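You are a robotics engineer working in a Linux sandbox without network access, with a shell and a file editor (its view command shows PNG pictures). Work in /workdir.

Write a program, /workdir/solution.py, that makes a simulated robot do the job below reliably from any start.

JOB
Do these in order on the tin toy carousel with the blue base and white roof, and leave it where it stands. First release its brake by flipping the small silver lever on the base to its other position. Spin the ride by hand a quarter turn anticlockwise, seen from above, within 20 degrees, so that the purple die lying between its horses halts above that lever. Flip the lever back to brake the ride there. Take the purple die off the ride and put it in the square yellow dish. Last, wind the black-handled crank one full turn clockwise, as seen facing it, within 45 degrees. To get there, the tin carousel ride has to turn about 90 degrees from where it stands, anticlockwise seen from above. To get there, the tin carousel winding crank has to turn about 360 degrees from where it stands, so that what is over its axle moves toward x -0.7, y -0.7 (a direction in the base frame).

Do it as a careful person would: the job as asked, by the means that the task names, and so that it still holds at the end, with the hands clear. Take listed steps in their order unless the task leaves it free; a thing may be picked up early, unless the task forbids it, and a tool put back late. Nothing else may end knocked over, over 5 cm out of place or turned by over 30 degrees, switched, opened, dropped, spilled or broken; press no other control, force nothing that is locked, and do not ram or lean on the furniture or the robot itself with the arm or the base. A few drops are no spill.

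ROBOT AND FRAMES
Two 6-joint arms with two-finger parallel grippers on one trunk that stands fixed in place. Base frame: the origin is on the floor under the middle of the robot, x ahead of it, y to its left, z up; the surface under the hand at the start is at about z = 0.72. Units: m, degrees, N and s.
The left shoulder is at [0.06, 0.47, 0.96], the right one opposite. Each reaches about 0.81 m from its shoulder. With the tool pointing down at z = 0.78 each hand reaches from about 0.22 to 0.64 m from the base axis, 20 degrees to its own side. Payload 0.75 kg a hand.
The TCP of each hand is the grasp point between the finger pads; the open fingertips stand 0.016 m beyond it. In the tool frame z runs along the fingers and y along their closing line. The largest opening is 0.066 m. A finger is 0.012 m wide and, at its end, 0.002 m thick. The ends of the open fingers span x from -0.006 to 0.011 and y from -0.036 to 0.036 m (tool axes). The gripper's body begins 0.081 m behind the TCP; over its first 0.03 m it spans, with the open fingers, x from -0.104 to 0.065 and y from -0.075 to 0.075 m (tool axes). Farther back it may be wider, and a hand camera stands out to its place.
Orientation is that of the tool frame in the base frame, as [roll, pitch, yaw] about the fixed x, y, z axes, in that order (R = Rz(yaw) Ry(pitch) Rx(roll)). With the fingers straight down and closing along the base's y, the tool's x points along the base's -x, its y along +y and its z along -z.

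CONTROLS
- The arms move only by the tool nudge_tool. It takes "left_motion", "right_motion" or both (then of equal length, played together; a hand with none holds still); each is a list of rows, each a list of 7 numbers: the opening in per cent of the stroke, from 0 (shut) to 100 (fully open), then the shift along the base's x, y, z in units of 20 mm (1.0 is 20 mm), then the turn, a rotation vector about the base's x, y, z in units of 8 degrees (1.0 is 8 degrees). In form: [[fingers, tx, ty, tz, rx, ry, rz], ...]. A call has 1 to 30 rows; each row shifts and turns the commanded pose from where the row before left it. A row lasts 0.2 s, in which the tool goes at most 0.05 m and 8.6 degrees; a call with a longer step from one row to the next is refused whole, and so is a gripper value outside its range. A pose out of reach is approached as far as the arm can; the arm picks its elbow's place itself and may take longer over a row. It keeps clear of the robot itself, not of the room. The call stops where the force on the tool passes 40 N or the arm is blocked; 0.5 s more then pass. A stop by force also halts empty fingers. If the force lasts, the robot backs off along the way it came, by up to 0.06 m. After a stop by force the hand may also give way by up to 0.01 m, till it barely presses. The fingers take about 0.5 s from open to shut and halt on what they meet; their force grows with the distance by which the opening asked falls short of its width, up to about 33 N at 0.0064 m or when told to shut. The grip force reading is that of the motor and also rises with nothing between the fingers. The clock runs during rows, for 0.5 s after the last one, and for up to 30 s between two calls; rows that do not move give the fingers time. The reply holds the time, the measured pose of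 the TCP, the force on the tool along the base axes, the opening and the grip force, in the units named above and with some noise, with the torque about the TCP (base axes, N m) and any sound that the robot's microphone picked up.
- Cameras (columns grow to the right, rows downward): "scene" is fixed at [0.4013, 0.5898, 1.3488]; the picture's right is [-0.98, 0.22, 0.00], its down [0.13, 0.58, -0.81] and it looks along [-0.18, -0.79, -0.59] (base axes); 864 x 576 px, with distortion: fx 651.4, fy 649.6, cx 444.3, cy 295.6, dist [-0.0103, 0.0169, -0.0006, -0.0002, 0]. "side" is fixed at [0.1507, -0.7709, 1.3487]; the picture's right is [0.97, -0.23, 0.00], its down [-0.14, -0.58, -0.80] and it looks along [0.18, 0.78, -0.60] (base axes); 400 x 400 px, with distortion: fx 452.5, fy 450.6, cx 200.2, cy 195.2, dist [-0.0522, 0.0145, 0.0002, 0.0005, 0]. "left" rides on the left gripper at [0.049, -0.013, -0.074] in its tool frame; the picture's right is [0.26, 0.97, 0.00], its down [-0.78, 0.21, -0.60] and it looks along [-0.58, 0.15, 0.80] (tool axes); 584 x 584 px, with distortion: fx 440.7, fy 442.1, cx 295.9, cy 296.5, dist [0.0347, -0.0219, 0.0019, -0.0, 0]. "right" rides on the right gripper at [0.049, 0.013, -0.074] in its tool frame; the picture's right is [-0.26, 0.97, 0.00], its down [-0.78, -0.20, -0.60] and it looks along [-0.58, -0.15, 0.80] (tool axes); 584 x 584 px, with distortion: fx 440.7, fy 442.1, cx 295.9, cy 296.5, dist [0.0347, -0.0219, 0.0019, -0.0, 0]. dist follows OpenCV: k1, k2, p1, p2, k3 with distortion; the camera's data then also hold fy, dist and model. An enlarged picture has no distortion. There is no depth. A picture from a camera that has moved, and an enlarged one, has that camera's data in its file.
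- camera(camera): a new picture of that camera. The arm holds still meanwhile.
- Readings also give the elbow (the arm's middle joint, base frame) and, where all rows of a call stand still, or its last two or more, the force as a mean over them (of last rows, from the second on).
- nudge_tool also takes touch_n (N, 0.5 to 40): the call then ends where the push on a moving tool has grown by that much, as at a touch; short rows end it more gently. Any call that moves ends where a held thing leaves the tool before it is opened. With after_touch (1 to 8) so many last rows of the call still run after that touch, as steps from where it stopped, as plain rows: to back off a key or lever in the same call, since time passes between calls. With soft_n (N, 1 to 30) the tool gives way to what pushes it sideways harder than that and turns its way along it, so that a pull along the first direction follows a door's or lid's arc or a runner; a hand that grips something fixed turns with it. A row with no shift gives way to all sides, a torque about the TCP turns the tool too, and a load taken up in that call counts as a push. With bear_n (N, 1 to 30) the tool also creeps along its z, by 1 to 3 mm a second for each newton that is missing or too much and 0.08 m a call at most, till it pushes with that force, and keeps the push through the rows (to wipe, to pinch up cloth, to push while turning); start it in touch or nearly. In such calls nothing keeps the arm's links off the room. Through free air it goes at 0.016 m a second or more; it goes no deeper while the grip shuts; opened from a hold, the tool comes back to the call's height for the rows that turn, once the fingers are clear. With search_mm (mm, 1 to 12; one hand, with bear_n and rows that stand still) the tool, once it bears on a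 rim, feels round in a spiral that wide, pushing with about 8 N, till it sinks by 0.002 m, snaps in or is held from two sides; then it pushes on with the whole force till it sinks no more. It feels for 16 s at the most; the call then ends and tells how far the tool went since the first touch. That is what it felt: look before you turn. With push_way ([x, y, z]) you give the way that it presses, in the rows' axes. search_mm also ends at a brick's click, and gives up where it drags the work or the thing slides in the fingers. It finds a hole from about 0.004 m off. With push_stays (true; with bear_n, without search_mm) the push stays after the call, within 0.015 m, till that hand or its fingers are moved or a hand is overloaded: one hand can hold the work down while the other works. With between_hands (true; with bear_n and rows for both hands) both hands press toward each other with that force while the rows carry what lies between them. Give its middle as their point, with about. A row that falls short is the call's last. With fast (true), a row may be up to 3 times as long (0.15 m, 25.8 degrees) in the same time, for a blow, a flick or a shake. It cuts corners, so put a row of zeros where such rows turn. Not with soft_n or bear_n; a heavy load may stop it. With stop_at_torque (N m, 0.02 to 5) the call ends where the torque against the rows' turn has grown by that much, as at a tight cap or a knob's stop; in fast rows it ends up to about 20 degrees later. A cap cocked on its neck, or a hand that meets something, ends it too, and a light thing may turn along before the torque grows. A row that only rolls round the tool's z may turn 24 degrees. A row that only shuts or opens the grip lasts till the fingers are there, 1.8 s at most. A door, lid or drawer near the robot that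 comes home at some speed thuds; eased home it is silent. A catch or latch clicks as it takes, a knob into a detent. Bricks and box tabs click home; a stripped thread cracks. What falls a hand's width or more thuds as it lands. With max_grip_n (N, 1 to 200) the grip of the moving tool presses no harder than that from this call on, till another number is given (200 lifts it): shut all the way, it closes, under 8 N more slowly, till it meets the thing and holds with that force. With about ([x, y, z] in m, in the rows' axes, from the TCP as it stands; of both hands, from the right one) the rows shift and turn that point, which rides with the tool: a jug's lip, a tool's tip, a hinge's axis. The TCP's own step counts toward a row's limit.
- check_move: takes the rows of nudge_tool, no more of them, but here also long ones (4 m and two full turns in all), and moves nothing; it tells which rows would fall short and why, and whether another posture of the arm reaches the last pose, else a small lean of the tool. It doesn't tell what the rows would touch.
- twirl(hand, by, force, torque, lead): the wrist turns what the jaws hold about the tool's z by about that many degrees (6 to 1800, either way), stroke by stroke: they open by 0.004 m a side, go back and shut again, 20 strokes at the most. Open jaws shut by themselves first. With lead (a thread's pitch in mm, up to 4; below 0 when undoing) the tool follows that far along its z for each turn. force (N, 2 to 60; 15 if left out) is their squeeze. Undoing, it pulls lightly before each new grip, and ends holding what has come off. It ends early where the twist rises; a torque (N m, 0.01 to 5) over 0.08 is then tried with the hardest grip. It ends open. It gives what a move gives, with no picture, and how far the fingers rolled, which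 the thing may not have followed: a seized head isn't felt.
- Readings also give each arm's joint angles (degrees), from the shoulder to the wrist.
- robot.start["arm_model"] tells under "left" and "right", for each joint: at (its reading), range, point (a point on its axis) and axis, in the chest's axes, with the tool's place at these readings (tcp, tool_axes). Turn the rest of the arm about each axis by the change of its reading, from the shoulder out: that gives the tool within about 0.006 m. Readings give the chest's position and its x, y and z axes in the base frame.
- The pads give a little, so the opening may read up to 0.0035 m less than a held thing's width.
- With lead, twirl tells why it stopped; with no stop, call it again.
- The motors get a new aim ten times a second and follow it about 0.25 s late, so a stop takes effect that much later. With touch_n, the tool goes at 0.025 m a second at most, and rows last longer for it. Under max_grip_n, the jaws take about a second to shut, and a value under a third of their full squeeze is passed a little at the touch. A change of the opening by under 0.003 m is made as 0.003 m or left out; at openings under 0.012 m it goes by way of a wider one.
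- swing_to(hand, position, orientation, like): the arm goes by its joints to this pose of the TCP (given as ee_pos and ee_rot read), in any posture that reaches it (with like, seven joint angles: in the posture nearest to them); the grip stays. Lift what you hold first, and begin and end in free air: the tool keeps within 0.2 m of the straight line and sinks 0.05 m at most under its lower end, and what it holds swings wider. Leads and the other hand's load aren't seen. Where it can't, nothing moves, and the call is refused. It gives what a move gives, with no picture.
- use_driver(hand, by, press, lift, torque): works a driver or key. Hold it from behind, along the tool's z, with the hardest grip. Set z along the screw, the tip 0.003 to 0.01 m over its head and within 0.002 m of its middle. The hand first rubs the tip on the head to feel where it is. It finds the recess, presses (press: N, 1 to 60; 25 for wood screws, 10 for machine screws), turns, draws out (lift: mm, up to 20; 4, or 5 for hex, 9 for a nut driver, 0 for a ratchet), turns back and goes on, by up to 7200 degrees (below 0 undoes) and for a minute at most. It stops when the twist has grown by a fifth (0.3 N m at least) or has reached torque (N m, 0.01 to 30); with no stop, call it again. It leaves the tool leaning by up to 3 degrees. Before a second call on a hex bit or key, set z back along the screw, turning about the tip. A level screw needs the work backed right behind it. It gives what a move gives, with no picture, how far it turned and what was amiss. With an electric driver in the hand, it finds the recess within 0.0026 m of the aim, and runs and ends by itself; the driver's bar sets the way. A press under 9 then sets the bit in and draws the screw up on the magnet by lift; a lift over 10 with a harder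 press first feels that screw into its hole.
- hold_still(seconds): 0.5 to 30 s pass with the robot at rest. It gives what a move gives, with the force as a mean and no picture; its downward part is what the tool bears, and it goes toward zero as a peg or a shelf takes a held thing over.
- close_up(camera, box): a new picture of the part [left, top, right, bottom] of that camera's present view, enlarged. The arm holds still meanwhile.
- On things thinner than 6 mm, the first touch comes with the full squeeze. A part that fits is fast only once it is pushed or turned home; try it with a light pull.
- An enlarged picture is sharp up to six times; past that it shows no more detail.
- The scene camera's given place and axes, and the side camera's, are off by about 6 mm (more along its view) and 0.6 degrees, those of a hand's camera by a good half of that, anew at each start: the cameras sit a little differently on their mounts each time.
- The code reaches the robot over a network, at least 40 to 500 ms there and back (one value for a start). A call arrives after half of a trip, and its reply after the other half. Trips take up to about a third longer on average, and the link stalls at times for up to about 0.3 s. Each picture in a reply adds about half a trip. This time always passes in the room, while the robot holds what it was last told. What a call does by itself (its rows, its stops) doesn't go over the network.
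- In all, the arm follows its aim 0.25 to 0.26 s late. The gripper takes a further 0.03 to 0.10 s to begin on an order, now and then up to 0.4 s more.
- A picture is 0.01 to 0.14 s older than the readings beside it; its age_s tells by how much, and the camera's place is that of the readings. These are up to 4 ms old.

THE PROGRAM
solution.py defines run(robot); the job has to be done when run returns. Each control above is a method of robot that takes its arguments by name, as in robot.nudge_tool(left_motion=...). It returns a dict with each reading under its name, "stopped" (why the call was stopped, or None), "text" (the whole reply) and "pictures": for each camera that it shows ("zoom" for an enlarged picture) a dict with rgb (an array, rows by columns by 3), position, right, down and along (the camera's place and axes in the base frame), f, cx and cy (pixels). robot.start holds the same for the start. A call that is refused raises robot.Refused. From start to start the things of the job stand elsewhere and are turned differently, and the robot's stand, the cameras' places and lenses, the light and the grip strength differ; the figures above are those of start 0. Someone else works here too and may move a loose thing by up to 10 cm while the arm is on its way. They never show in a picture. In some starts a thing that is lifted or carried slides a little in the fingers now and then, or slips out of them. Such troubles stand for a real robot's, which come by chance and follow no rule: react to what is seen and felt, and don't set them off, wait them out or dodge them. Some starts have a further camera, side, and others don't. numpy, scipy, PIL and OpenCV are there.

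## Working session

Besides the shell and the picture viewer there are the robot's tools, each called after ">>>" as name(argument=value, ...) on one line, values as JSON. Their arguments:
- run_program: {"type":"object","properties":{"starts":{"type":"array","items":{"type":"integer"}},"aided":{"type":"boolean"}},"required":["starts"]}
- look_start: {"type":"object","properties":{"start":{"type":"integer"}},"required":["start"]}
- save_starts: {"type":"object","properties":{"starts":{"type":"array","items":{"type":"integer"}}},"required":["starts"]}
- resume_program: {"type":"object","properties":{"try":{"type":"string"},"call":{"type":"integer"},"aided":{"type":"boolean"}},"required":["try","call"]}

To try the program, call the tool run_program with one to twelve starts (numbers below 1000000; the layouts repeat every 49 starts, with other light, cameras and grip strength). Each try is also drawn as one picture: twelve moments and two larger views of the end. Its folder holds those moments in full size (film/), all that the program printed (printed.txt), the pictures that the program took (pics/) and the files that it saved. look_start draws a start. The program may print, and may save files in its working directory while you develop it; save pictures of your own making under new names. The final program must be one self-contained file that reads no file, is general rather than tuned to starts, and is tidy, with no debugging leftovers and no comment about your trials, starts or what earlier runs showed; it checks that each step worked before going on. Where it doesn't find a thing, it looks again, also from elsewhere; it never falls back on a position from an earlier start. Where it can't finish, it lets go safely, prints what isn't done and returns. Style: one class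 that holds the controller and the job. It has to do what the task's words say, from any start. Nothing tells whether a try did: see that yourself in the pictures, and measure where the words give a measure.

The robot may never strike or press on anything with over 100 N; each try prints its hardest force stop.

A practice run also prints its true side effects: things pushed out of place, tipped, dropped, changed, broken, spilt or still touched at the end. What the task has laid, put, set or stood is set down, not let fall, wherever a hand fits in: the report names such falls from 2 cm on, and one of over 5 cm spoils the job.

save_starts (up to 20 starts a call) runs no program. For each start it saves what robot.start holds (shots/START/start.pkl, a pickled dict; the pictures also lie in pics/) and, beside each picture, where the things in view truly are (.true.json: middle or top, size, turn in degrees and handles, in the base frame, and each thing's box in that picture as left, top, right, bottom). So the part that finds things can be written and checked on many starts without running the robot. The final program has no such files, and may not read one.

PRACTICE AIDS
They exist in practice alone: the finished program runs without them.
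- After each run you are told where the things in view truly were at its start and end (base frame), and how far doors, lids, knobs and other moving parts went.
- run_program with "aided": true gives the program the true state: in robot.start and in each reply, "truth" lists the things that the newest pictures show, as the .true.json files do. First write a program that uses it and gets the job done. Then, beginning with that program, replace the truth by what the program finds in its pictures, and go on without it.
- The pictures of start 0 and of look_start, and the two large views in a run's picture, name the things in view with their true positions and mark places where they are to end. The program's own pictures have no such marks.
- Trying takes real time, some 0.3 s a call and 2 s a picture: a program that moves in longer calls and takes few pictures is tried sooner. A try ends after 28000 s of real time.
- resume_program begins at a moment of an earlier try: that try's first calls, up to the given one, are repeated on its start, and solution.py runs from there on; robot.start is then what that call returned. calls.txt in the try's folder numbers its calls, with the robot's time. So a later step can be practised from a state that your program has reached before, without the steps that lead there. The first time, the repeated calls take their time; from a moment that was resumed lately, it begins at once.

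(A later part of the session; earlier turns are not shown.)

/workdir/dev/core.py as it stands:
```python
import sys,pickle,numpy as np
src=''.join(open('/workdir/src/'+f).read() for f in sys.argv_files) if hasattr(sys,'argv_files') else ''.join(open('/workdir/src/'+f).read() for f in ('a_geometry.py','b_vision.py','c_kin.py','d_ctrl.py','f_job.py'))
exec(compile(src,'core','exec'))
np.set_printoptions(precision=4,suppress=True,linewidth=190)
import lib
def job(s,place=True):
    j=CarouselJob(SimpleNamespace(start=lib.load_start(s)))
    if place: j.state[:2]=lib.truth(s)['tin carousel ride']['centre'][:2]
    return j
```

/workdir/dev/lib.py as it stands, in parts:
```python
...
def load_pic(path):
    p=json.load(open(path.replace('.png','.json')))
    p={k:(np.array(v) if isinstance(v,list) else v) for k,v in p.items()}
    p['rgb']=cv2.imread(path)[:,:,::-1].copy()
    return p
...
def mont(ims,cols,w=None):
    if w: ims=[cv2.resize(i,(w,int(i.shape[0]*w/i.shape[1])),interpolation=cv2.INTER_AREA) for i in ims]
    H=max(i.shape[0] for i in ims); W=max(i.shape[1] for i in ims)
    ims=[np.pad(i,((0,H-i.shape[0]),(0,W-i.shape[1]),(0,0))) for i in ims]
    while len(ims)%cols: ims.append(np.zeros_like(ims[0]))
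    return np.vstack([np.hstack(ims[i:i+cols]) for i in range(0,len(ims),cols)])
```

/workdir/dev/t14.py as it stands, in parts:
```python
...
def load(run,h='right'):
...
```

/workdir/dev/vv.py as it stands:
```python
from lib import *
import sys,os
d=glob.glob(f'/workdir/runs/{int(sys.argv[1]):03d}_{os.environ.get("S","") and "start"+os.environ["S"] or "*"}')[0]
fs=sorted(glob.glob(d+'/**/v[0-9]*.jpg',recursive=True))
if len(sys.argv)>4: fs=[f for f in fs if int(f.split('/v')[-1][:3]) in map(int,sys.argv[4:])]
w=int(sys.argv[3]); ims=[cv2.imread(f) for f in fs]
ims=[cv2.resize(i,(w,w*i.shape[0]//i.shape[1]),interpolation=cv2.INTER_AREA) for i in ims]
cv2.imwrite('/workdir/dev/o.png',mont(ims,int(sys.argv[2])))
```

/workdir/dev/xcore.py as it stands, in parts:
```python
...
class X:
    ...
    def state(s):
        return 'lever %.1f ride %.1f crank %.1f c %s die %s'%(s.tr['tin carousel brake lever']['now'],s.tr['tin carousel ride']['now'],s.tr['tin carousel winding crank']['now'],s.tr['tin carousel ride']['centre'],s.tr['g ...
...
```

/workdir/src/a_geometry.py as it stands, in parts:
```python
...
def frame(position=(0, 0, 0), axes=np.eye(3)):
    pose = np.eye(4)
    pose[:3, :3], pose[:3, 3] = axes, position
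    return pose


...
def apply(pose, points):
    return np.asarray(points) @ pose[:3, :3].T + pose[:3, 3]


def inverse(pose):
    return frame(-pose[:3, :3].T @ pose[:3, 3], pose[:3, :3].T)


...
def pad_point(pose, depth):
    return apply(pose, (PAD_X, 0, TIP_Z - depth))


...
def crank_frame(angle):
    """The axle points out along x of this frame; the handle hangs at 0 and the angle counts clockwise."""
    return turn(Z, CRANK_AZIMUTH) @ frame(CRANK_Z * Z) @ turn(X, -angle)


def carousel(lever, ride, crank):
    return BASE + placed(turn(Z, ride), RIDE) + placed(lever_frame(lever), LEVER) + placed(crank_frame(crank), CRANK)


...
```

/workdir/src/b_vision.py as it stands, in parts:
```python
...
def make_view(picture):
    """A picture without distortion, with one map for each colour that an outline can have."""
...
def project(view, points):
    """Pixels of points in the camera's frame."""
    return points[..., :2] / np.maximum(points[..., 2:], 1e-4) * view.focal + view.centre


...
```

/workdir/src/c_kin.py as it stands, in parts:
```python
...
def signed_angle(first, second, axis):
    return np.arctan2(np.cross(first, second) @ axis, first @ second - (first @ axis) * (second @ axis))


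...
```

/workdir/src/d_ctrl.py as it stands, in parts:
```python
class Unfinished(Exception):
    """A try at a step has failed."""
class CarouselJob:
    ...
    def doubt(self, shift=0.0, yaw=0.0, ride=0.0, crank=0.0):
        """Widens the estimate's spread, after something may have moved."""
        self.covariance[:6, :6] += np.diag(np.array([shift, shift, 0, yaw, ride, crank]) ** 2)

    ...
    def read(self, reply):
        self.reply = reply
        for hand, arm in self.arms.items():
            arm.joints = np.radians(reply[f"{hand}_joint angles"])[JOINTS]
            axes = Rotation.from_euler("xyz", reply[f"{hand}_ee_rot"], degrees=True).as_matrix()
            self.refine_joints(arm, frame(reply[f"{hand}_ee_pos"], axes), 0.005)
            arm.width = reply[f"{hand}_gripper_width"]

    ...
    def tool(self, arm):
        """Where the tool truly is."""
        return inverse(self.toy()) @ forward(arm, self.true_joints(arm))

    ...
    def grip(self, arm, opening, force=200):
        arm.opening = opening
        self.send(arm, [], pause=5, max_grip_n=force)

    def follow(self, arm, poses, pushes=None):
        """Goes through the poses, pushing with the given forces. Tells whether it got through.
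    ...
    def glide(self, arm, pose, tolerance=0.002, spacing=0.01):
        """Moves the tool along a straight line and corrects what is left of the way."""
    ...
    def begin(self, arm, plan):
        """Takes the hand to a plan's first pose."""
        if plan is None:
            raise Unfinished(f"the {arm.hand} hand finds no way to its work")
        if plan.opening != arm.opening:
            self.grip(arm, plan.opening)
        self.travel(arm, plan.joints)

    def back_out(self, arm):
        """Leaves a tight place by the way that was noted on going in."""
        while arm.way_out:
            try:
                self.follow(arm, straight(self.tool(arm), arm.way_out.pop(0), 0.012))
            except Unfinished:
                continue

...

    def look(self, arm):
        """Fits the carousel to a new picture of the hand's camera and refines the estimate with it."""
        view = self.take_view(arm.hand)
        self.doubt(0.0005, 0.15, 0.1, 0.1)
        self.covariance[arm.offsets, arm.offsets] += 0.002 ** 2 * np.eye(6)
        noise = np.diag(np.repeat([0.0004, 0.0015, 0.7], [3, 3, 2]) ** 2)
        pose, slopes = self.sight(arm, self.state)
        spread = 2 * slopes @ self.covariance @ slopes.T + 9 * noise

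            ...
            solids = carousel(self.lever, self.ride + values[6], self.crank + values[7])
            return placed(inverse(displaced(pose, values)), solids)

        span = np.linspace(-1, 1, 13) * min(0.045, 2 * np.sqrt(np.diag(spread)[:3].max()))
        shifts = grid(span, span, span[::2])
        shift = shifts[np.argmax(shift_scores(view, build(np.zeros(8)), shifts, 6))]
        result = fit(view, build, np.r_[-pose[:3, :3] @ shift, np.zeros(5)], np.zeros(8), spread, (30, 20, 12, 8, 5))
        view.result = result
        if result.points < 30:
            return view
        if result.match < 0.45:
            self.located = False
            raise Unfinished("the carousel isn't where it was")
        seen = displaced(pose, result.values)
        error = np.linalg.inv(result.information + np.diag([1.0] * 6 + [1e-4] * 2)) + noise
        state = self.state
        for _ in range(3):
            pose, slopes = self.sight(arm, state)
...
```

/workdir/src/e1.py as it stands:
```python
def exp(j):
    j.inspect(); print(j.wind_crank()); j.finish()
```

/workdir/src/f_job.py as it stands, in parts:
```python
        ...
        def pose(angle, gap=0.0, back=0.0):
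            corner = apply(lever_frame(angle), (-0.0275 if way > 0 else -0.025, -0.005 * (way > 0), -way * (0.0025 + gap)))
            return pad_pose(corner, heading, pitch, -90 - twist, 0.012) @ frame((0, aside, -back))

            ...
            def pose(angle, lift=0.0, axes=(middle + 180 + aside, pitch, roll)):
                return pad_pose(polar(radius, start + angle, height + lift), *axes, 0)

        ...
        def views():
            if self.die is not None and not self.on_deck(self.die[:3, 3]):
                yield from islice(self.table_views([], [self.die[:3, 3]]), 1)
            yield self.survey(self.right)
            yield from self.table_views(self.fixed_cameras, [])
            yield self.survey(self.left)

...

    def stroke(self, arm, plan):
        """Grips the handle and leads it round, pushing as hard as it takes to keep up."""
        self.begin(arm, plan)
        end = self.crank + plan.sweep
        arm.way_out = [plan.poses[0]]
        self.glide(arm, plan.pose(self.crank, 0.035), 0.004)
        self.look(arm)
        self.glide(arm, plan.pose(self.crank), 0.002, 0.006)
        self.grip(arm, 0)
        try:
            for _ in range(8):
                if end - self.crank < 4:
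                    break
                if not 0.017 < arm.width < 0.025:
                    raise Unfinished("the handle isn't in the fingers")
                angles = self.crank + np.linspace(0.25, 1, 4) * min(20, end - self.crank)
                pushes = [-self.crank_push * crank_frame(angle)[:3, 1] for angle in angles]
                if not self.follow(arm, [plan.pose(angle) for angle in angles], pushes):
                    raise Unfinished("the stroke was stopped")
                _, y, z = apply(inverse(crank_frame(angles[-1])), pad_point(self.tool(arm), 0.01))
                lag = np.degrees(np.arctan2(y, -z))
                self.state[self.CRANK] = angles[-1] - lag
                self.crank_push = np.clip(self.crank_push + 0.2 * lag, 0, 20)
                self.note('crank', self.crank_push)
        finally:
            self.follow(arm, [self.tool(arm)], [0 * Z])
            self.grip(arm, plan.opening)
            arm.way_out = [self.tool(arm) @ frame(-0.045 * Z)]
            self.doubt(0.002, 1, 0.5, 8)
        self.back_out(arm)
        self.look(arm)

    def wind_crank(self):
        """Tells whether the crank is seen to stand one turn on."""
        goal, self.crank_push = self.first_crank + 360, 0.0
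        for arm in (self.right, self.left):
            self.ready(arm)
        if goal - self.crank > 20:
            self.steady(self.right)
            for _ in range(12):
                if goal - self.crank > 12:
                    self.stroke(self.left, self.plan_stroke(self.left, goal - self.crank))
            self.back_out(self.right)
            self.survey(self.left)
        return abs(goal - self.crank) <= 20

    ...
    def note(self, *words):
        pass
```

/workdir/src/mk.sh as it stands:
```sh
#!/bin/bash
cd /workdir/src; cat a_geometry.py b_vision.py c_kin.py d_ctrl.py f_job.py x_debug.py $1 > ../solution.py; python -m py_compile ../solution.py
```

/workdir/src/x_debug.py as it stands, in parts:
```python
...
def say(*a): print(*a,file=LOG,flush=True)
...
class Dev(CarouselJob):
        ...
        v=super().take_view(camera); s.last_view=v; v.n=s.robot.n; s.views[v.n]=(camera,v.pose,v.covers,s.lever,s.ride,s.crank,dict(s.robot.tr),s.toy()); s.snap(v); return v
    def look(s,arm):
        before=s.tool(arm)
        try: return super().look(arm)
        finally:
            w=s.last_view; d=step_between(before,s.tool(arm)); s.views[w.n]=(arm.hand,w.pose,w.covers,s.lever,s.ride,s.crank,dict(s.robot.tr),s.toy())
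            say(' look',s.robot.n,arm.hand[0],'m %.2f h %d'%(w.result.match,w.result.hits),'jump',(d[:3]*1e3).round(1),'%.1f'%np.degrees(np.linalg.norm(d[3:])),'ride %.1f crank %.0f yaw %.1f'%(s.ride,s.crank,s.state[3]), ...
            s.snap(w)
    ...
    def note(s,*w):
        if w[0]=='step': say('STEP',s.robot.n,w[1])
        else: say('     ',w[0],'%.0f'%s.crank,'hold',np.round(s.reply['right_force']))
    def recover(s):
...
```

```bash
cd /workdir; cat > dev/tr.sh <<'E'
#!/bin/bash
# tr.sh RUN START [from-step] [to-step]
f=$(printf "/workdir/runs/%03d_start%s/trace.txt" $1 $2)
if [ -n "$3" ]; then sed -n "/STEP.*$3/,/STEP.*${4:-zzzz}/p" $f; else cat $f; fi | sed -E 's/ +/ /g; s/\. / /g; s/\.\]/]/g; s/\[ /[/g; s/-0 /0 /g' | cut -c1-150
E
dev/tr.sh 19 0 | grep -v -E "^ (glide|grip|crank)" | tail -48; cd dev; ls ../runs/019_start0/*.jpg | tail -8;  S=0 python3 vv.py 19 4 400 $(ls ../runs/019_start0/v*.jpg | tail -8 | sed -E 's/.*v0*([0-9]+).jpg/\1/')
```

```text
 look 7 l m 0.75 h 291 jump [-0.4 -0.5 -1.4] 0.1 ride 0.3 crank -1 yaw -0.1 | T lev 0 ride 0.0 crank 0 c [0.52, 0.0] y 0
 plan r 30 0.0s [] merit 86.6 score 84.8 q [92 28 107 -79 78 -9]
 look 12 r m 0.91 h 263 jump [3.1 -14.7 -7.9] 4.4 ride 0.3 crank -1 yaw -0.0 | T lev 0 ride 0.0 crank 0 c [0.52, 0.0] y 0
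 parts lever -25 [0.55 0.21] crank 0.66/0.01 ride 0.63/0.37 [12.2 -2.4 -3 0 ]
 look 13 r m 0.91 h 258 jump [0.1 0 -0.7] 0.2 ride 0.3 crank -1 yaw -0.0 | T lev 0 ride 0.0 crank 0 c [0.52, 0.0] y 0
 plan r 36 0.0s [] merit 20.0 score 18.3 q [66 23 119 -103 34 -137]
 look 17 r m 0.97 h 94 jump [4 3.1 0.3] 0.6 ride 0.5 crank -1 yaw -0.7 | T lev 0 ride 0.0 crank 0 c [0.52, 0.0] y 0
 look 19 r m 0.97 h 93 jump [1.1 -1.9 -0.5] 0.2 ride 0.4 crank -1 yaw -0.5 | T lev 0 ride 0.0 crank 0 c [0.52, 0.0] y 0
 push 22 r 20 err [0 0 1] F [3 3 28] w 0.0 g 22 | T lev 0 ride 0.0 crank 0 c [0.52, 0.0] y 0
 plan l 81 0.3s [30 15 70 0.0139 0.0014] merit 19.7 score 16.0 q [55 27 111 -37 29 -142]
 look 29 l m 0.98 h 90 jump [2.4 4.3 1 ] 0.7 ride 0.4 crank -1 yaw -0.9 | T lev 0 ride 0.0 crank 0 c [0.52, 0.0] y 0
 push 32 l 0 err [-1 -1 0] F [-8 13 9] w 20.5 g 33 | T lev 0 ride 0.0 crank 20 c [0.52, 0.0] y 0
 push 33 l 0 err [-1 -1 0] F [-6 13 8] w 20.5 g 33 | T lev 0 ride 0.0 crank 29 c [0.52, 0.0] y 0
 push 34 l 0 err [0 0 -0] F [-6 11 6] w 20.5 g 33 | T lev 0 ride 0.0 crank 29 c [0.52, 0.0] y 0
 look 37 l m 0.97 h 67 jump [-1.1 2 0.2] 0.1 ride 0.4 crank 30 yaw -0.8 | T lev 0 ride 0.0 crank 29 c [0.52, 0.0] y 0
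 plan l 81 0.3s [45 15 70 0.0139 0.0073] merit 24.4 score 22.3 q [52 27 110 -35 29 -147]
 look 42 l m 1.00 h 93 jump [2.4 0.7 1 ] 0.5 ride 0.3 crank 32 yaw -0.5 | T lev 0 ride 0.0 crank 29 c [0.52, 0.0] y 0
 push 46 l 0 err [1 1 -1] F [-3 12 6] w 20.5 g 33 | T lev 0 ride 0.0 crank 49 c [0.52, 0.0] y 0
 push 47 l 0 err [2 0 -1] F [-5 13 8] w 20.5 g 33 | T lev 0 ride 0.0 crank 67 c [0.52, 0.0] y 0
 push 48 l 1 err [2 1 -1] F [-1 12 7] w 20.5 g 33 | T lev 0 ride 0.0 crank 71 c [0.52, 0.0] y 0
 push 49 l 0 err [0 0 -0] F [-8 14 9] w 20.5 g 33 | T lev 0 ride 0.0 crank 72 c [0.52, 0.0] y 0
 look 52 l m 0.94 h 81 jump [-2 -1.4 -0.2] 0.3 ride 0.3 crank 72 yaw -0.9 | T lev 0 ride 0.0 crank 71 c [0.52, 0.0] y 0
 plan l 81 0.4s [45 15 70 0.0197 0.0249] merit 25.5 score 23.8 q [50 24 110 -32 30 -153]
 look 56 l m 0.97 h 87 jump [1.9 0.7 0.5] 0.4 ride 0.3 crank 74 yaw -0.6 | T lev 0 ride 0.0 crank 71 c [0.52, 0.0] y 0
 push 59 l 1 err [3 1 1] F [-6 15 4] w 20.5 g 33 | T lev 0 ride -0.0 crank 90 c [0.52, 0.0] y 0
 push 60 l 2 err [3 1 2] F [-2 15 5] w 20.5 g 33 | T lev 0 ride -0.0 crank 105 c [0.52, 0.0] y 0
 push 61 l 3 err [3 1 3] F [2 14 1] w 20.5 g 33 | T lev 0 ride -0.0 crank 113 c [0.52, 0.0] y 0
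 push 62 l 4 err [3 1 3] F [0 14 1] w 20.5 g 33 | T lev 0 ride -0.0 crank 112 c [0.52, 0.0] y 0
 push 63 l 4 err [3 1 3] F [2 13 1] w 20.5 g 33 | T lev 0 ride -0.0 crank 113 c [0.52, 0.0] y 0
 push 64 l 0 err [0 0 -0] F [-2 8 2] w 20.5 g 33 | T lev 0 ride -0.0 crank 113 c [0.52, 0.0] y 0
 look 67 l m 0.98 h 85 jump [-0.6 0.3 -0.1] 0.5 ride 0.3 crank 116 yaw -0.2 | T lev 0 ride -0.0 crank 113 c [0.52, 0.0] y 0
 plan l 81 0.5s [45 15 70 0.0187 0.0371] merit 25.5 score 24.4 q [51 22 108 -29 34 -155]
 look 72 l m 0.99 h 109 jump [0.6 -0.9 -0.2] 0.2 ride 0.3 crank 115 yaw -0.3 | T lev 0 ride -0.0 crank 113 c [0.52, 0.0] y 0
 push 78 l 5 err [3 4 -0] F [-7 20 2] w 18.0 g 33 | T lev 0 ride -0.1 crank 132 c [0.52, 0.0] y 0
 push 79 l 8 err [2 2 3] F [-6 22 4] w 17.7 g 33 | T lev 0 ride -0.1 crank 145 c [0.52, 0.0] y 0
 push 80 l 10 err [1 1 4] F [-4 28 6] w 17.7 g 33 | T lev 0 ride -0.1 crank 157 c [0.52, 0.0] y 0
 push 81 l 11 err [0 0 5] F [-3 27 7] w 17.7 g 33 | T lev 0 ride -0.1 crank 166 c [0.52, 0.0] y 0
 push 82 l 12 err [0 -2 5] F [-5 28 9] w 18.0 g 33 | T lev 0 ride -0.1 crank 168 c [0.52, 0.0] y 0
 push 83 l 0 err [0 0 -0] F [-8 12 7] w 18.0 g 33 | T lev 0 ride -0.1 crank 168 c [0.52, 0.0] y 0
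 look 86 l m 0.96 h 101 jump [0.1 1.4 -1 ] 0.6 ride 0.3 crank 169 yaw 0.2 | T lev 0 ride -0.1 crank 168 c [0.52, 0.0] y 0
 plan l 81 0.4s [45 -55 70 0.0364 0.0361] merit 25.5 score 23.3 q [18 38 98 -116 -69 -55]
 look 93 l m 0.65 h 91 jump [4.3 -1.3 -0.4] 0.8 ride 0.3 crank 169 yaw 0.3 | T lev 0 ride -0.1 crank 168 c [0.52, 0.0] y 0
 push 96 l 12 err [-1 -2 2] F [26 -4 -8] w 18.0 g 33 | T lev 0 ride -0.1 crank 187 c [0.52, 0.0] y 0
 push 97 l 10 err [-2 -3 1] F [21 -9 -1] w 18.0 g 33 | T lev 0 ride -0.1 crank 213 c [0.52, 0.0] y 0
 push 98 l 0 err [0 0 -0] F [0 1 -4] w 18.0 g 33 | T lev 0 ride -0.1 crank 213 c [0.52, 0.0] y 0
 look 101 l m 0.84 h 102 jump [-0.1 0.8 -0.9] 0.1 ride 0.3 crank 213 yaw 0.4 | T lev 0 ride -0.1 crank 213 c [0.52, 0.0] y 0
 plan l 81 0.2s [45 -65 70 0.0257 0.0375] merit 25.5 score 24.1 q [18 43 97 -108 -75 -58]
 look 105 l m 0.25 h 20 jump [0 0.1 -0.5] 0.1 ride 0.3 crank 213 yaw 0.4 | T lev 0 ride -0.1 crank 213 c [0.52, 0.0] y 0
../runs/019_start0/v052.jpg
../runs/019_start0/v056.jpg
../runs/019_start0/v067.jpg
../runs/019_start0/v072.jpg
../runs/019_start0/v086.jpg
../runs/019_start0/v093.jpg
../runs/019_start0/v101.jpg
../runs/019_start0/v105.jpg
```

View /workdir/dev/o.png

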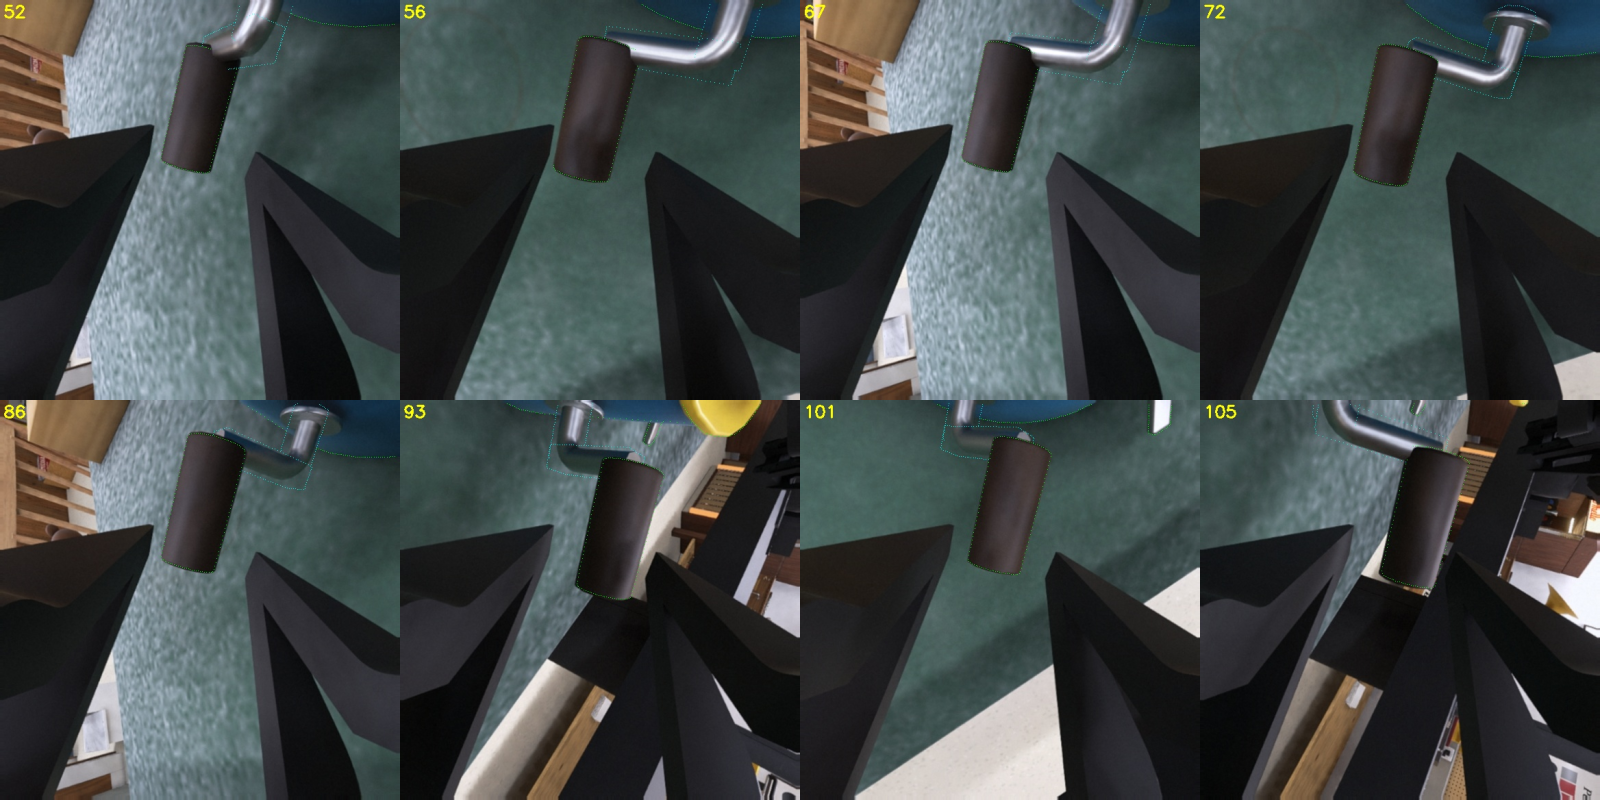

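```bash
cd /workdir; dev/tr.sh 19 0 | grep -E "^ (glide|grip|look)" | tail -26 | cut -c1-90; cat > dev/t23.py <<'E'
from core import *
V=pickle.load(open('../runs/019_start0/views.pkl','rb'))
for n in (29,56,72,93,105):
    p=lib.load_pic('../runs/019_start0/pics/%03d_left.png'%n) if False else None
import glob; print(sorted(glob.glob('../runs/019_start0/pics/*.png'))[-6:])
E
cd dev; python3 t23.py
```

```text
 glide 39 41 l err [0 -0.2 0.5] F [1 -2 4] w 31.5 g 0 | T lev 0 ride 0.0 crank 29 c [0.52,
 look 42 l m 1.00 h 93 jump [2.4 0.7 1 ] 0.5 ride 0.3 crank 32 yaw -0.5 | T lev 0 ride 0.0
 glide 42 44 l err [1.2 1 -1 ] F [2 -4 -8] w 31.5 g 0 | T lev 0 ride 0.0 crank 29 c [0.52,
 grip 45 l F [4 -4 -4] w 20.5 g 33
 grip 50 l F [-6 13 9] w 31.5 g 0
 look 52 l m 0.94 h 81 jump [-2 -1.4 -0.2] 0.3 ride 0.3 crank 72 yaw -0.9 | T lev 0 ride 0
 glide 54 55 l err [-1.3 0.3 -2 ] F [-9 10 6] w 31.5 g 0 | T lev 0 ride 0.0 crank 71 c [0.
 look 56 l m 0.97 h 87 jump [1.9 0.7 0.5] 0.4 ride 0.3 crank 74 yaw -0.6 | T lev 0 ride 0.
 glide 56 57 l err [0.9 -0.9 0.2] F [-9 10 8] w 31.5 g 0 | T lev 0 ride 0.0 crank 71 c [0.
 grip 58 l F [-9 11 4] w 20.5 g 33
 grip 65 l F [-4 9 3] w 32.5 g 0
 look 67 l m 0.98 h 85 jump [-0.6 0.3 -0.1] 0.5 ride 0.3 crank 116 yaw -0.2 | T lev 0 ride
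 glide 70 71 l err [0.7 -0.1 3.1] F [-10 10 5] w 32.5 g 0 | T lev 0 ride -0.0 crank 113 c 
 look 72 l m 0.99 h 109 jump [0.6 -0.9 -0.2] 0.2 ride 0.3 crank 115 yaw -0.3 | T lev 0 rid
 glide 72 76 l err [0.3 1.9 -2.7] F [1 -3 6] w 32.5 g 0 | T lev 0 ride -0.0 crank 113 c [0
 grip 77 l F [0 1 6] w 18.0 g 32
 grip 84 l F [-6 11 6] w 32.0 g 0
 look 86 l m 0.96 h 101 jump [0.1 1.4 -1 ] 0.6 ride 0.3 crank 169 yaw 0.2 | T lev 0 ride -
 glide 91 92 l err [0.3 0.9 -0.5] F [4 0 5] w 32.0 g 0 | T lev 0 ride -0.1 crank 168 c [0.
 look 93 l m 0.65 h 91 jump [4.3 -1.3 -0.4] 0.8 ride 0.3 crank 169 yaw 0.3 | T lev 0 ride 
 glide 93 94 l err [0.4 1.1 -0.9] F [-12 7 6] w 32.0 g 0 | T lev 0 ride -0.1 crank 168 c [
 grip 95 l F [-12 7 9] w 18.0 g 33
 grip 99 l F [-2 2 -2] w 32.0 g 0
 look 101 l m 0.84 h 102 jump [-0.1 0.8 -0.9] 0.1 ride 0.3 crank 213 yaw 0.4 | T lev 0 rid
 glide 103 104 l err [0.2 0.6 -1.7] F [-11 5 6] w 32.0 g 0 | T lev 0 ride -0.1 crank 213 c
 look 105 l m 0.25 h 20 jump [0 0.1 -0.5] 0.1 ride 0.3 crank 213 yaw 0.4 | T lev 0 ride -0
['../runs/019_start0/pics/083_left.png', '../runs/019_start0/pics/089_left.png', '../runs/019_start0/pics/106_left.png', '../runs/019_start0/pics/115_left.png', '../runs/019_start0/pics/124_left.png', '../runs/019_start0/pics/129_left.png']
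```

```bash
cd /workdir/src; python3 - <<'E'
s=open('f_job.py').read()
a=s.index("    def stroke(self"); b=s.index("    def wind_crank")
new='''    def stroke(self, arm, plan):
        """Grips the handle and leads it on. Where it lags behind, the next stroke pushes harder."""
        self.begin(arm, plan)
        arm.way_out = [plan.poses[0]]
        self.glide(arm, plan.pose(self.crank, 0.035), 0.004)
        self.look(arm, strict=False)
        self.glide(arm, plan.pose(self.crank), 0.003, 0.006)
        try:
            self.grip(arm, 0)
            if not 0.015 < arm.width < 0.025:
                raise Unfinished("the handle isn't in the fingers")
            grasp, cranks = inverse(crank_frame(self.crank)) @ self.tool(arm), self.crank + np.linspace(0, plan.sweep, 9)[1:]
            done = self.follow(arm, [crank_frame(angle) @ grasp for angle in cranks],
                               [-self.crank_push * crank_frame(angle)[:3, 1] for angle in cranks])
            held, reached = (pad_point(pose, 0.01) * (0, 1, 1) for pose in (grasp, inverse(crank_frame(cranks[-1])) @ self.tool(arm)))
            lag = np.degrees(signed_angle(held, reached, X))
            self.state[self.CRANK] = cranks[-1] - lag
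            self.crank_push = min(20, self.crank_push + 4 * (lag > 10))
            self.note('crank', lag)
            if not done:
                raise Unfinished("the stroke was stopped")
        finally:
            self.doubt(0.001, 0.5, 0.3, 6)
            self.grip(arm, plan.opening)
            arm.way_out = [self.tool(arm) @ frame(-0.045 * Z)]
        self.back_out(arm)

'''
s=s[:a]+new+s[b:]
s=s.replace("for _ in range(12):\n                if goal - self.crank > 12","for _ in range(14):\n                if goal - self.crank > 12")
open('f_job.py','w').write(s)
s=open('d_ctrl.py').read()
s=s.replace("def look(self, arm):","def look(self, arm, strict=True):")
s=s.replace("""        if result.points < 30:
            return view""","""        if result.points < 30 or (result.match < 0.45 and not strict):
            return view""")
open('d_ctrl.py','w').write(s)
s=open('x_debug.py').read()
s=s.replace("def look(s,arm):","def look(s,arm,**k):").replace("super().look(arm)","super().look(arm,**k)")
s=s.replace("say('     ',w[0],'%.0f'%s.crank,'hold',np.round(s.reply['right_force']))","say('     ',w[0],'%.0f'%s.crank,np.round(w[1:],1),'hold',np.round(s.reply['right_force']))")
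open('x_debug.py','w').write(s)
E
./mk.sh e1.py; cat >> ../dev/core.py <<'E'
import glob
def views(run,start):
    d='/workdir/runs/%03d_start%d'%(run,start)
    V=pickle.load(open(d+'/views.pkl','rb')); fs=[f for f in sorted(glob.glob(d+'/pics/*.png'),key=lambda f:int(f.split('/')[-1].split('_')[0])) if '/000_' not in f]
    assert len(fs)==len(V),(len(fs),len(V))
    return dict(zip(sorted(V),zip(fs,[V[n] for n in sorted(V)])))
def getview(item):
    f,(cam,pose,covers,lever,ride,crank,tr,toy)=item
    v=make_view(lib.load_pic(f)); v.pose,v.covers,v.solids,v.tr,v.toy,v.cam=pose,covers,carousel(lever,ride,crank),tr,toy,cam
    return v
E
cd ../dev; python3 -c "
from core import *
V=views(17,0); print([(n,V[n][1][0][0]) for n in V])"
```

```text
[(3, 's'), (6, 'l'), (7, 'l'), (12, 'r'), (13, 'r'), (17, 'l'), (19, 'l'), (27, 'r'), (31, 'r'), (49, 'r'), (50, 'r'), (67, 'r'), (68, 'r'), (82, 'r'), (83, 'r'), (89, 'r'), (91, 'r'), (103, 'r'), (104, 'r'), (105, 's'), (107, 'r'), (108, 'r'), (112, 'r'), (114, 'r'), (116, 'r'), (126, 'r'), (127, 's'), (129, 'r'), (130, 's'), (132, 'r'), (133, 's'), (135, 'r'), (136, 's'), (138, 'r'), (139, 's'), (141, 'r'), (147, 'r'), (151, 'r'), (152, 'r'), (153, 's'), (154, 's'), (156, 'r'), (158, 'r'), (163, 'r'), (166, 'r'), (170, 'l'), (174, 'l'), (178, 'l'), (179, 'l'), (183, 'r'), (186, 'r'), (187, 'r'), (188, 's'), (189, 's'), (192, 'r'), (196, 'r'), (201, 'r'), (207, 'l'), (208, 'l'), (212, 'r'), (216, 'r'), (224, 'l'), (227, 'l'), (247, 'l'), (248, 'l'), (254, 'r'), (255, 'r'), (260, 'l'), (261, 'l'), (265, 'r'), (270, 'r'), (279, 'l'), (281, 'l'), (310, 'l')]
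```

>>> run_program(starts=[0,19,5], aided=true)

```text
start 0: the program ran to its end; ended at 227 s after 138 calls; force stops 0; side effects: none; picture: runs/020_start0/film.png
truly, at the start (base frame, m): tin carousel brake lever middle [0.38, 0.001, 0.763], turned to -0.0 degrees (shut 0.0, open 50.0); tin carousel ride middle [0.52, 0.0, 0.95], turned to 0.0 degrees (shut 0.0, open 360.0); game die middle [0.524, 0.049, 0.843], turned -129.0 degrees; finished badge dish middle [0.428, -0.324, 0.732], turned -7.0 degrees; tin carousel winding crank middle [0.404, 0.116, 0.744], turned to -0.0 degrees (shut 0.0, open 360.0); tin carousel middle [0.52, 0.0, 0.773], turned -135.0 degrees
truly, at the end (base frame, m): tin carousel brake lever middle [0.379, 0.0, 0.763], turned to -0.0 degrees (shut 0.0, open 50.0); tin carousel ride middle [0.519, 0.0, 0.95], turned to -0.3 degrees (shut 0.0, open 360.0); game die middle [0.523, 0.049, 0.843], turned -128.0 degrees; finished badge dish middle [0.428, -0.324, 0.732], turned -7.0 degrees; tin carousel winding crank middle [0.402, 0.115, 0.744], turned to 360.5 degrees (shut 0.0, open 360.0); toy truck middle [0.33, -0.56, 0.733], turned -140.0 degrees; toy robot middle [0.36, -0.72, 0.786], turned -90.0 degrees
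truly, parts that move: tin carousel brake lever turns from 0 (shut) to 50 (open) degrees: -0 at the start, -0 to -0 on the way, -0 at the end; tin carousel ride turns from 0 (shut) to 360 (open) degrees: 0 at the start, -0.3 to 0 on the way, -0.3 at the end; tin carousel winding crank turns from 0 (shut) to 360 (open) degrees: -0 at the start, -0 to 360.5 on the way, 360.5 at the end
True
cpu 23

start 19: the program ran to its end; ended at 265 s after 133 calls; force stops 0; side effects: none; picture: runs/020_start19/film.png
truly, at the start (base frame, m): tin carousel brake lever middle [0.33, -0.049, 0.763], turned to -0.0 degrees (shut 0.0, open 50.0); tin carousel ride middle [0.47, -0.05, 0.95], turned to -0.0 degrees (shut 0.0, open 360.0); game die middle [0.487, -0.014, 0.843], turned -163.0 degrees; finished badge dish middle [0.427, -0.382, 0.732], turned -18.0 degrees; tin carousel winding crank middle [0.354, 0.066, 0.744], turned to 0.0 degrees (shut 0.0, open 360.0); tin carousel middle [0.47, -0.05, 0.773], turned -135.0 degrees; toy van middle [0.73, -0.23, 0.839], turned 8.0 degrees
truly, at the end (base frame, m): tin carousel brake lever middle [0.329, -0.049, 0.763], turned to -0.0 degrees (shut 0.0, open 50.0); tin carousel ride middle [0.469, -0.048, 0.95], turned to -0.5 degrees (shut 0.0, open 360.0); game die middle [0.486, -0.012, 0.843], turned -162.0 degrees; finished badge dish middle [0.427, -0.382, 0.732], turned -18.0 degrees; tin carousel winding crank middle [0.348, 0.062, 0.744], turned to 351.3 degrees (shut 0.0, open 360.0); toy truck middle [0.28, -0.61, 0.733], turned -140.0 degrees
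truly, parts that move: tin carousel brake lever turns from 0 (shut) to 50 (open) degrees: -0 at the start, -0 to -0 on the way, -0 at the end; tin carousel ride turns from 0 (shut) to 360 (open) degrees: -0 at the start, -0.5 to -0 on the way, -0.5 at the end; tin carousel winding crank turns from 0 (shut) to 360 (open) degrees: 0 at the start, -1.2 to 351.3 on the way, 351.3 at the end
True
cpu 20

start 5: the program crashed; ended at 28 s after 22 calls; force stops 1, the hardest at 40 N; side effects: carousel is still touched; picture: runs/020_start5/film.png
truly, at the start (base frame, m): tin carousel brake lever middle [0.43, 0.101, 0.763], turned to -0.0 degrees (shut 0.0, open 50.0); tin carousel ride middle [0.57, 0.1, 0.95], turned to 0.0 degrees (shut 0.0, open 360.0); game die middle [0.552, 0.152, 0.843], turned 170.0 degrees; finished badge dish middle [0.457, -0.269, 0.732], turned 174.0 degrees; tin carousel winding crank middle [0.454, 0.216, 0.744], turned to -0.0 degrees (shut 0.0, open 360.0); tin carousel middle [0.57, 0.1, 0.773], turned -135.0 degrees
truly, at the end (base frame, m): tin carousel brake lever middle [0.43, 0.101, 0.763], turned to -0.0 degrees (shut 0.0, open 50.0); tin carousel ride middle [0.57, 0.1, 0.95], turned to 0.0 degrees (shut 0.0, open 360.0); game die middle [0.552, 0.152, 0.843], turned 170.0 degrees; finished badge dish middle [0.457, -0.269, 0.732], turned 174.0 degrees; tin carousel winding crank middle [0.454, 0.216, 0.744], turned to 0.0 degrees (shut 0.0, open 360.0); tin carousel middle [0.57, 0.1, 0.773], turned -135.0 degrees; toy car middle [0.83, 0.045, 0.835], turned 4.0 degrees; toy truck middle [0.83, 0.17, 0.837], turned 8.0 degrees; toy van middle [0.83, -0.08, 0.839], turned 8.0 degrees
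truly, parts that move: tin carousel brake lever turns from 0 (shut) to 50 (open) degrees: -0 at the start, -0 to -0 on the way, -0 at the end; tin carousel ride turns from 0 (shut) to 360 (open) degrees: 0 at the start, 0 to 0 on the way, 0 at the end; tin carousel winding crank turns from 0 (shut) to 360 (open) degrees: -0 at the start, -0 to -0 on the way, 0 at the end
cpu 5
Traceback (most recent call last):
  File "solution.py", line 1435, in run
    try: exp(j)
         ~~~^^^
  File "solution.py", line 1438, in exp
    j.inspect(); print(j.wind_crank()); j.finish()
                       ~~~~~~~~~~~~^^
  File "solution.py", line 1294, in wind_crank
    self.steady(self.right)
    ~~~~~~~~~~~^^^^^^^^^^^^
  File "solution.py", line 929, in steady
    raise Unfinished("the press on the rim was stopped")
<run_path>.Unfinished: the press on the rim was stopped
```

```bash
cd /workdir; dev/tr.sh 20 5 | tail -6; dev/tr.sh 20 19 | grep -E "^ (plan|crank|grip.*g 3|push)" | cut -c1-120; cd dev; cat > t24.py <<'E'
from core import *
V=views(17,0); ims=[]
for n in (50,83,104,105,112,114,116,147,152,153,154,156):
    v=getview(V[n]); t=v.tr['game die']; c=apply(inverse(v.toy),t['centre'])
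    u=project(v,apply(inverse(v.pose),c)); d=np.linalg.norm(c-v.pose[:3,3]); r=int(0.025/d*v.focal[0])
    print(n,v.cam,c,u,r)
    crop=lambda im: cv2.resize(cv2.getRectSubPix(im,(2*r,2*r),tuple(map(float,u))),(200,200),interpolation=cv2.INTER_CUBIC)
    ims+=[crop(v.rgb[:,:,::-1].copy()),crop(cv2.cvtColor(np.uint8(v.maps['purple']*255),cv2.COLOR_GRAY2BGR))]
cv2.imwrite('o.png',lib.mont(ims,8))
E
python3 t24.py
```

```text
 look 16 r m 0.79 h 116 jump [-1.9 -3.1 -1.4] 0.4 ride -0.4 crank 1 yaw -0.5 | T lev 0 ride 0.0 crank 0 c [0.57, 0.1] y 0
 glide 16 18 r err [0.4 -0.5 -1.7] F [-3 -5 -5] w 0.0 g 22 | T lev 0 ride 0.0 crank 0 c [0.57, 0.1] y 0
 look 19 r m 0.67 h 110 jump [0.7 -0.8 -0.4] 0.2 ride -0.4 crank 1 yaw -0.5 | T lev 0 ride 0.0 crank 0 c [0.57, 0.1] y 0
 glide 19 21 r err [-0.1 0.2 -0.9] F [-7 -16 6] w 0.0 g 21 | T lev 0 ride 0.0 crank 0 c [0.57, 0.1] y 0
 STOPPED 22 stopped in row 5 (right hand): the force on the tool passed its limit at 40 N (the readings are from after the
 push 22 r 20 err [0 0 1] F [-3 -6 1] w 0.0 g 21 | T lev 0 ride 0.0 crank 0 c [0.57, 0.1] y 0
 plan l 30 0.0s [] merit 85.0 score 83.0 q [89 43 54 -38 96 50]
 plan r 30 0.0s [] merit 93.1 score 91.3 q [100 21 120 -75 81 -3]
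 plan r 36 0.0s [] merit 20.0 score 18.3 q [70 14 134 -109 38 -127]
 push 23 r 20 err [0 0 1] F [1 3 30] w 0.0 g 20 | T lev 0 ride -0.0 crank 0 c [0.47, -0.05] y 0
 plan l 81 0.2s [30 -45 70 0.0164 -0.0007] merit 16.6 score 12.0 q [31 38 106 71 50 119]
 push 34 l 0 err [-1 -2 -1] F [14 -13 -8] w 20.7 g 28 | T lev 0 ride -0.1 crank 25 c [0.47, -0.05] y 0
 crank 26 [4.5] hold [1 3 32]
 plan l 81 0.2s [30 -45 70 0.0195 0.0025] merit 22.9 score 20.9 q [29 39 104 69 52 120]
 push 43 l 0 err [-1 -1 -3] F [10 -12 -13] w 18.2 g 28 | T lev 0 ride -0.3 crank 50 c [0.469, -0.049] y 0
 crank 52 [4.3] hold [0 3 34]
 plan l 81 0.2s [30 -45 70 0.0282 0.0111] merit 24.0 score 23.2 q [28 38 104 67 54 121]
 push 52 l 0 err [0 0 -2] F [14 -14 -10] w 18.2 g 28 | T lev 0 ride -0.4 crank 77 c [0.469, -0.049] y 1
 crank 77 [3] hold [0 2 33]
 plan l 81 0.3s [30 -55 60 0.0179 0.024 ] merit 24.0 score 22.1 q [23 39 111 85 58 105]
 push 61 l 0 err [1 1 -2] F [14 -13 -16] w 18.2 g 28 | T lev 0 ride -0.5 crank 105 c [0.469, -0.049] y 1
 crank 105 [3.4] hold [0 2 34]
 plan l 81 0.2s [45 -65 70 0.0225 0.0369] merit 25.5 score 24.7 q [21 46 98 74 72 119]
 push 70 l 0 err [3 1 -1] F [13 -10 -10] w 17.5 g 28 | T lev 0 ride -0.5 crank 146 c [0.469, -0.049] y 1
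 crank 145 [7.1] hold [0 2 33]
 plan l 81 0.2s [45 -65 70 0.0343 0.0359] merit 25.5 score 24.3 q [23 42 101 75 72 120]
 push 80 l 0 err [5 3 0] F [5 1 -6] w 17.3 g 28 | T lev 0 ride -0.5 crank 179 c [0.469, -0.049] y 1
 crank 181 [12.7] hold [1 0 33]
 plan l 81 0.1s [45 -65 70 0.0363 0.0362] merit 25.5 score 24.3 q [25 41 102 77 70 120]
 push 90 l 4 err [1 -1 2] F [10 -6 -0] w 18.1 g 28 | T lev 0 ride -0.5 crank 225 c [0.469, -0.049] y 1
 crank 223 [2.7] hold [1 0 33]
 plan l 81 0.1s [45 -65 70 0.0229 0.0344] merit 25.5 score 23.7 q [28 41 104 80 68 119]
 push 100 l 4 err [1 -1 1] F [6 -7 -0] w 19.8 g 28 | T lev 0 ride -0.5 crank 272 c [0.469, -0.048] y 1
 crank 267 [1.2] hold [1 1 33]
 plan l 81 0.1s [45 -65 70 0.015 0.0124] merit 25.5 score 22.6 q [29 44 104 82 67 116]
 push 109 l 4 err [2 2 -1] F [1 -1 -0] w 20.7 g 28 | T lev 0 ride -0.5 crank 321 c [0.469, -0.048] y 1
 crank 316 [-4] hold [0 2 32]
 plan l 54 0.1s [30 -45 70 0.0135 0.004 ] merit 22.5 score 18.1 q [34 36 108 73 49 120]
 push 118 l 4 err [1 0 -1] F [-2 -6 -10] w 19.8 g 28 | T lev 0 ride -0.5 crank 351 c [0.469, -0.048] y 1
 crank 351 [-0.9] hold [1 2 30]
 plan l 30 0.0s [] merit 85.0 score 82.7 q [97 26 105 95 -63 48]
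50 right [0.0039 0.046  0.1219] [234.7904 136.3828] 27
83 right [-0.0481 -0.0005  0.122 ] [275.1959 124.3092] 32
104 right [-0.0484 -0.0006  0.1219] [275.8917 123.332 ] 31
105 scene [-0.0484 -0.0006  0.1219] [274.3286 363.8702] 20
112 right [-0.0483 -0.0012  0.1219] [278.4855  12.1548] 59
114 right [-0.0488 -0.0018  0.122 ] [305.108  132.5406] 91
116 right [-0.0488 -0.0018  0.122 ] [320.2745 198.3718] 105
147 right [-0.1039 -0.3315  0.012 ] [297.3953 221.2478] 37
152 right [-0.1095 -0.3316  0.0122] [ 997.5804 -281.7405] 26
153 scene [-0.1095 -0.3316  0.0122] [318.5079 277.7149] 14
154 side [-0.1095 -0.3316  0.0122] [291.3325 311.5674] 14
156 right [-0.1095 -0.3316  0.0122] [307.4241 181.811 ] 38
```

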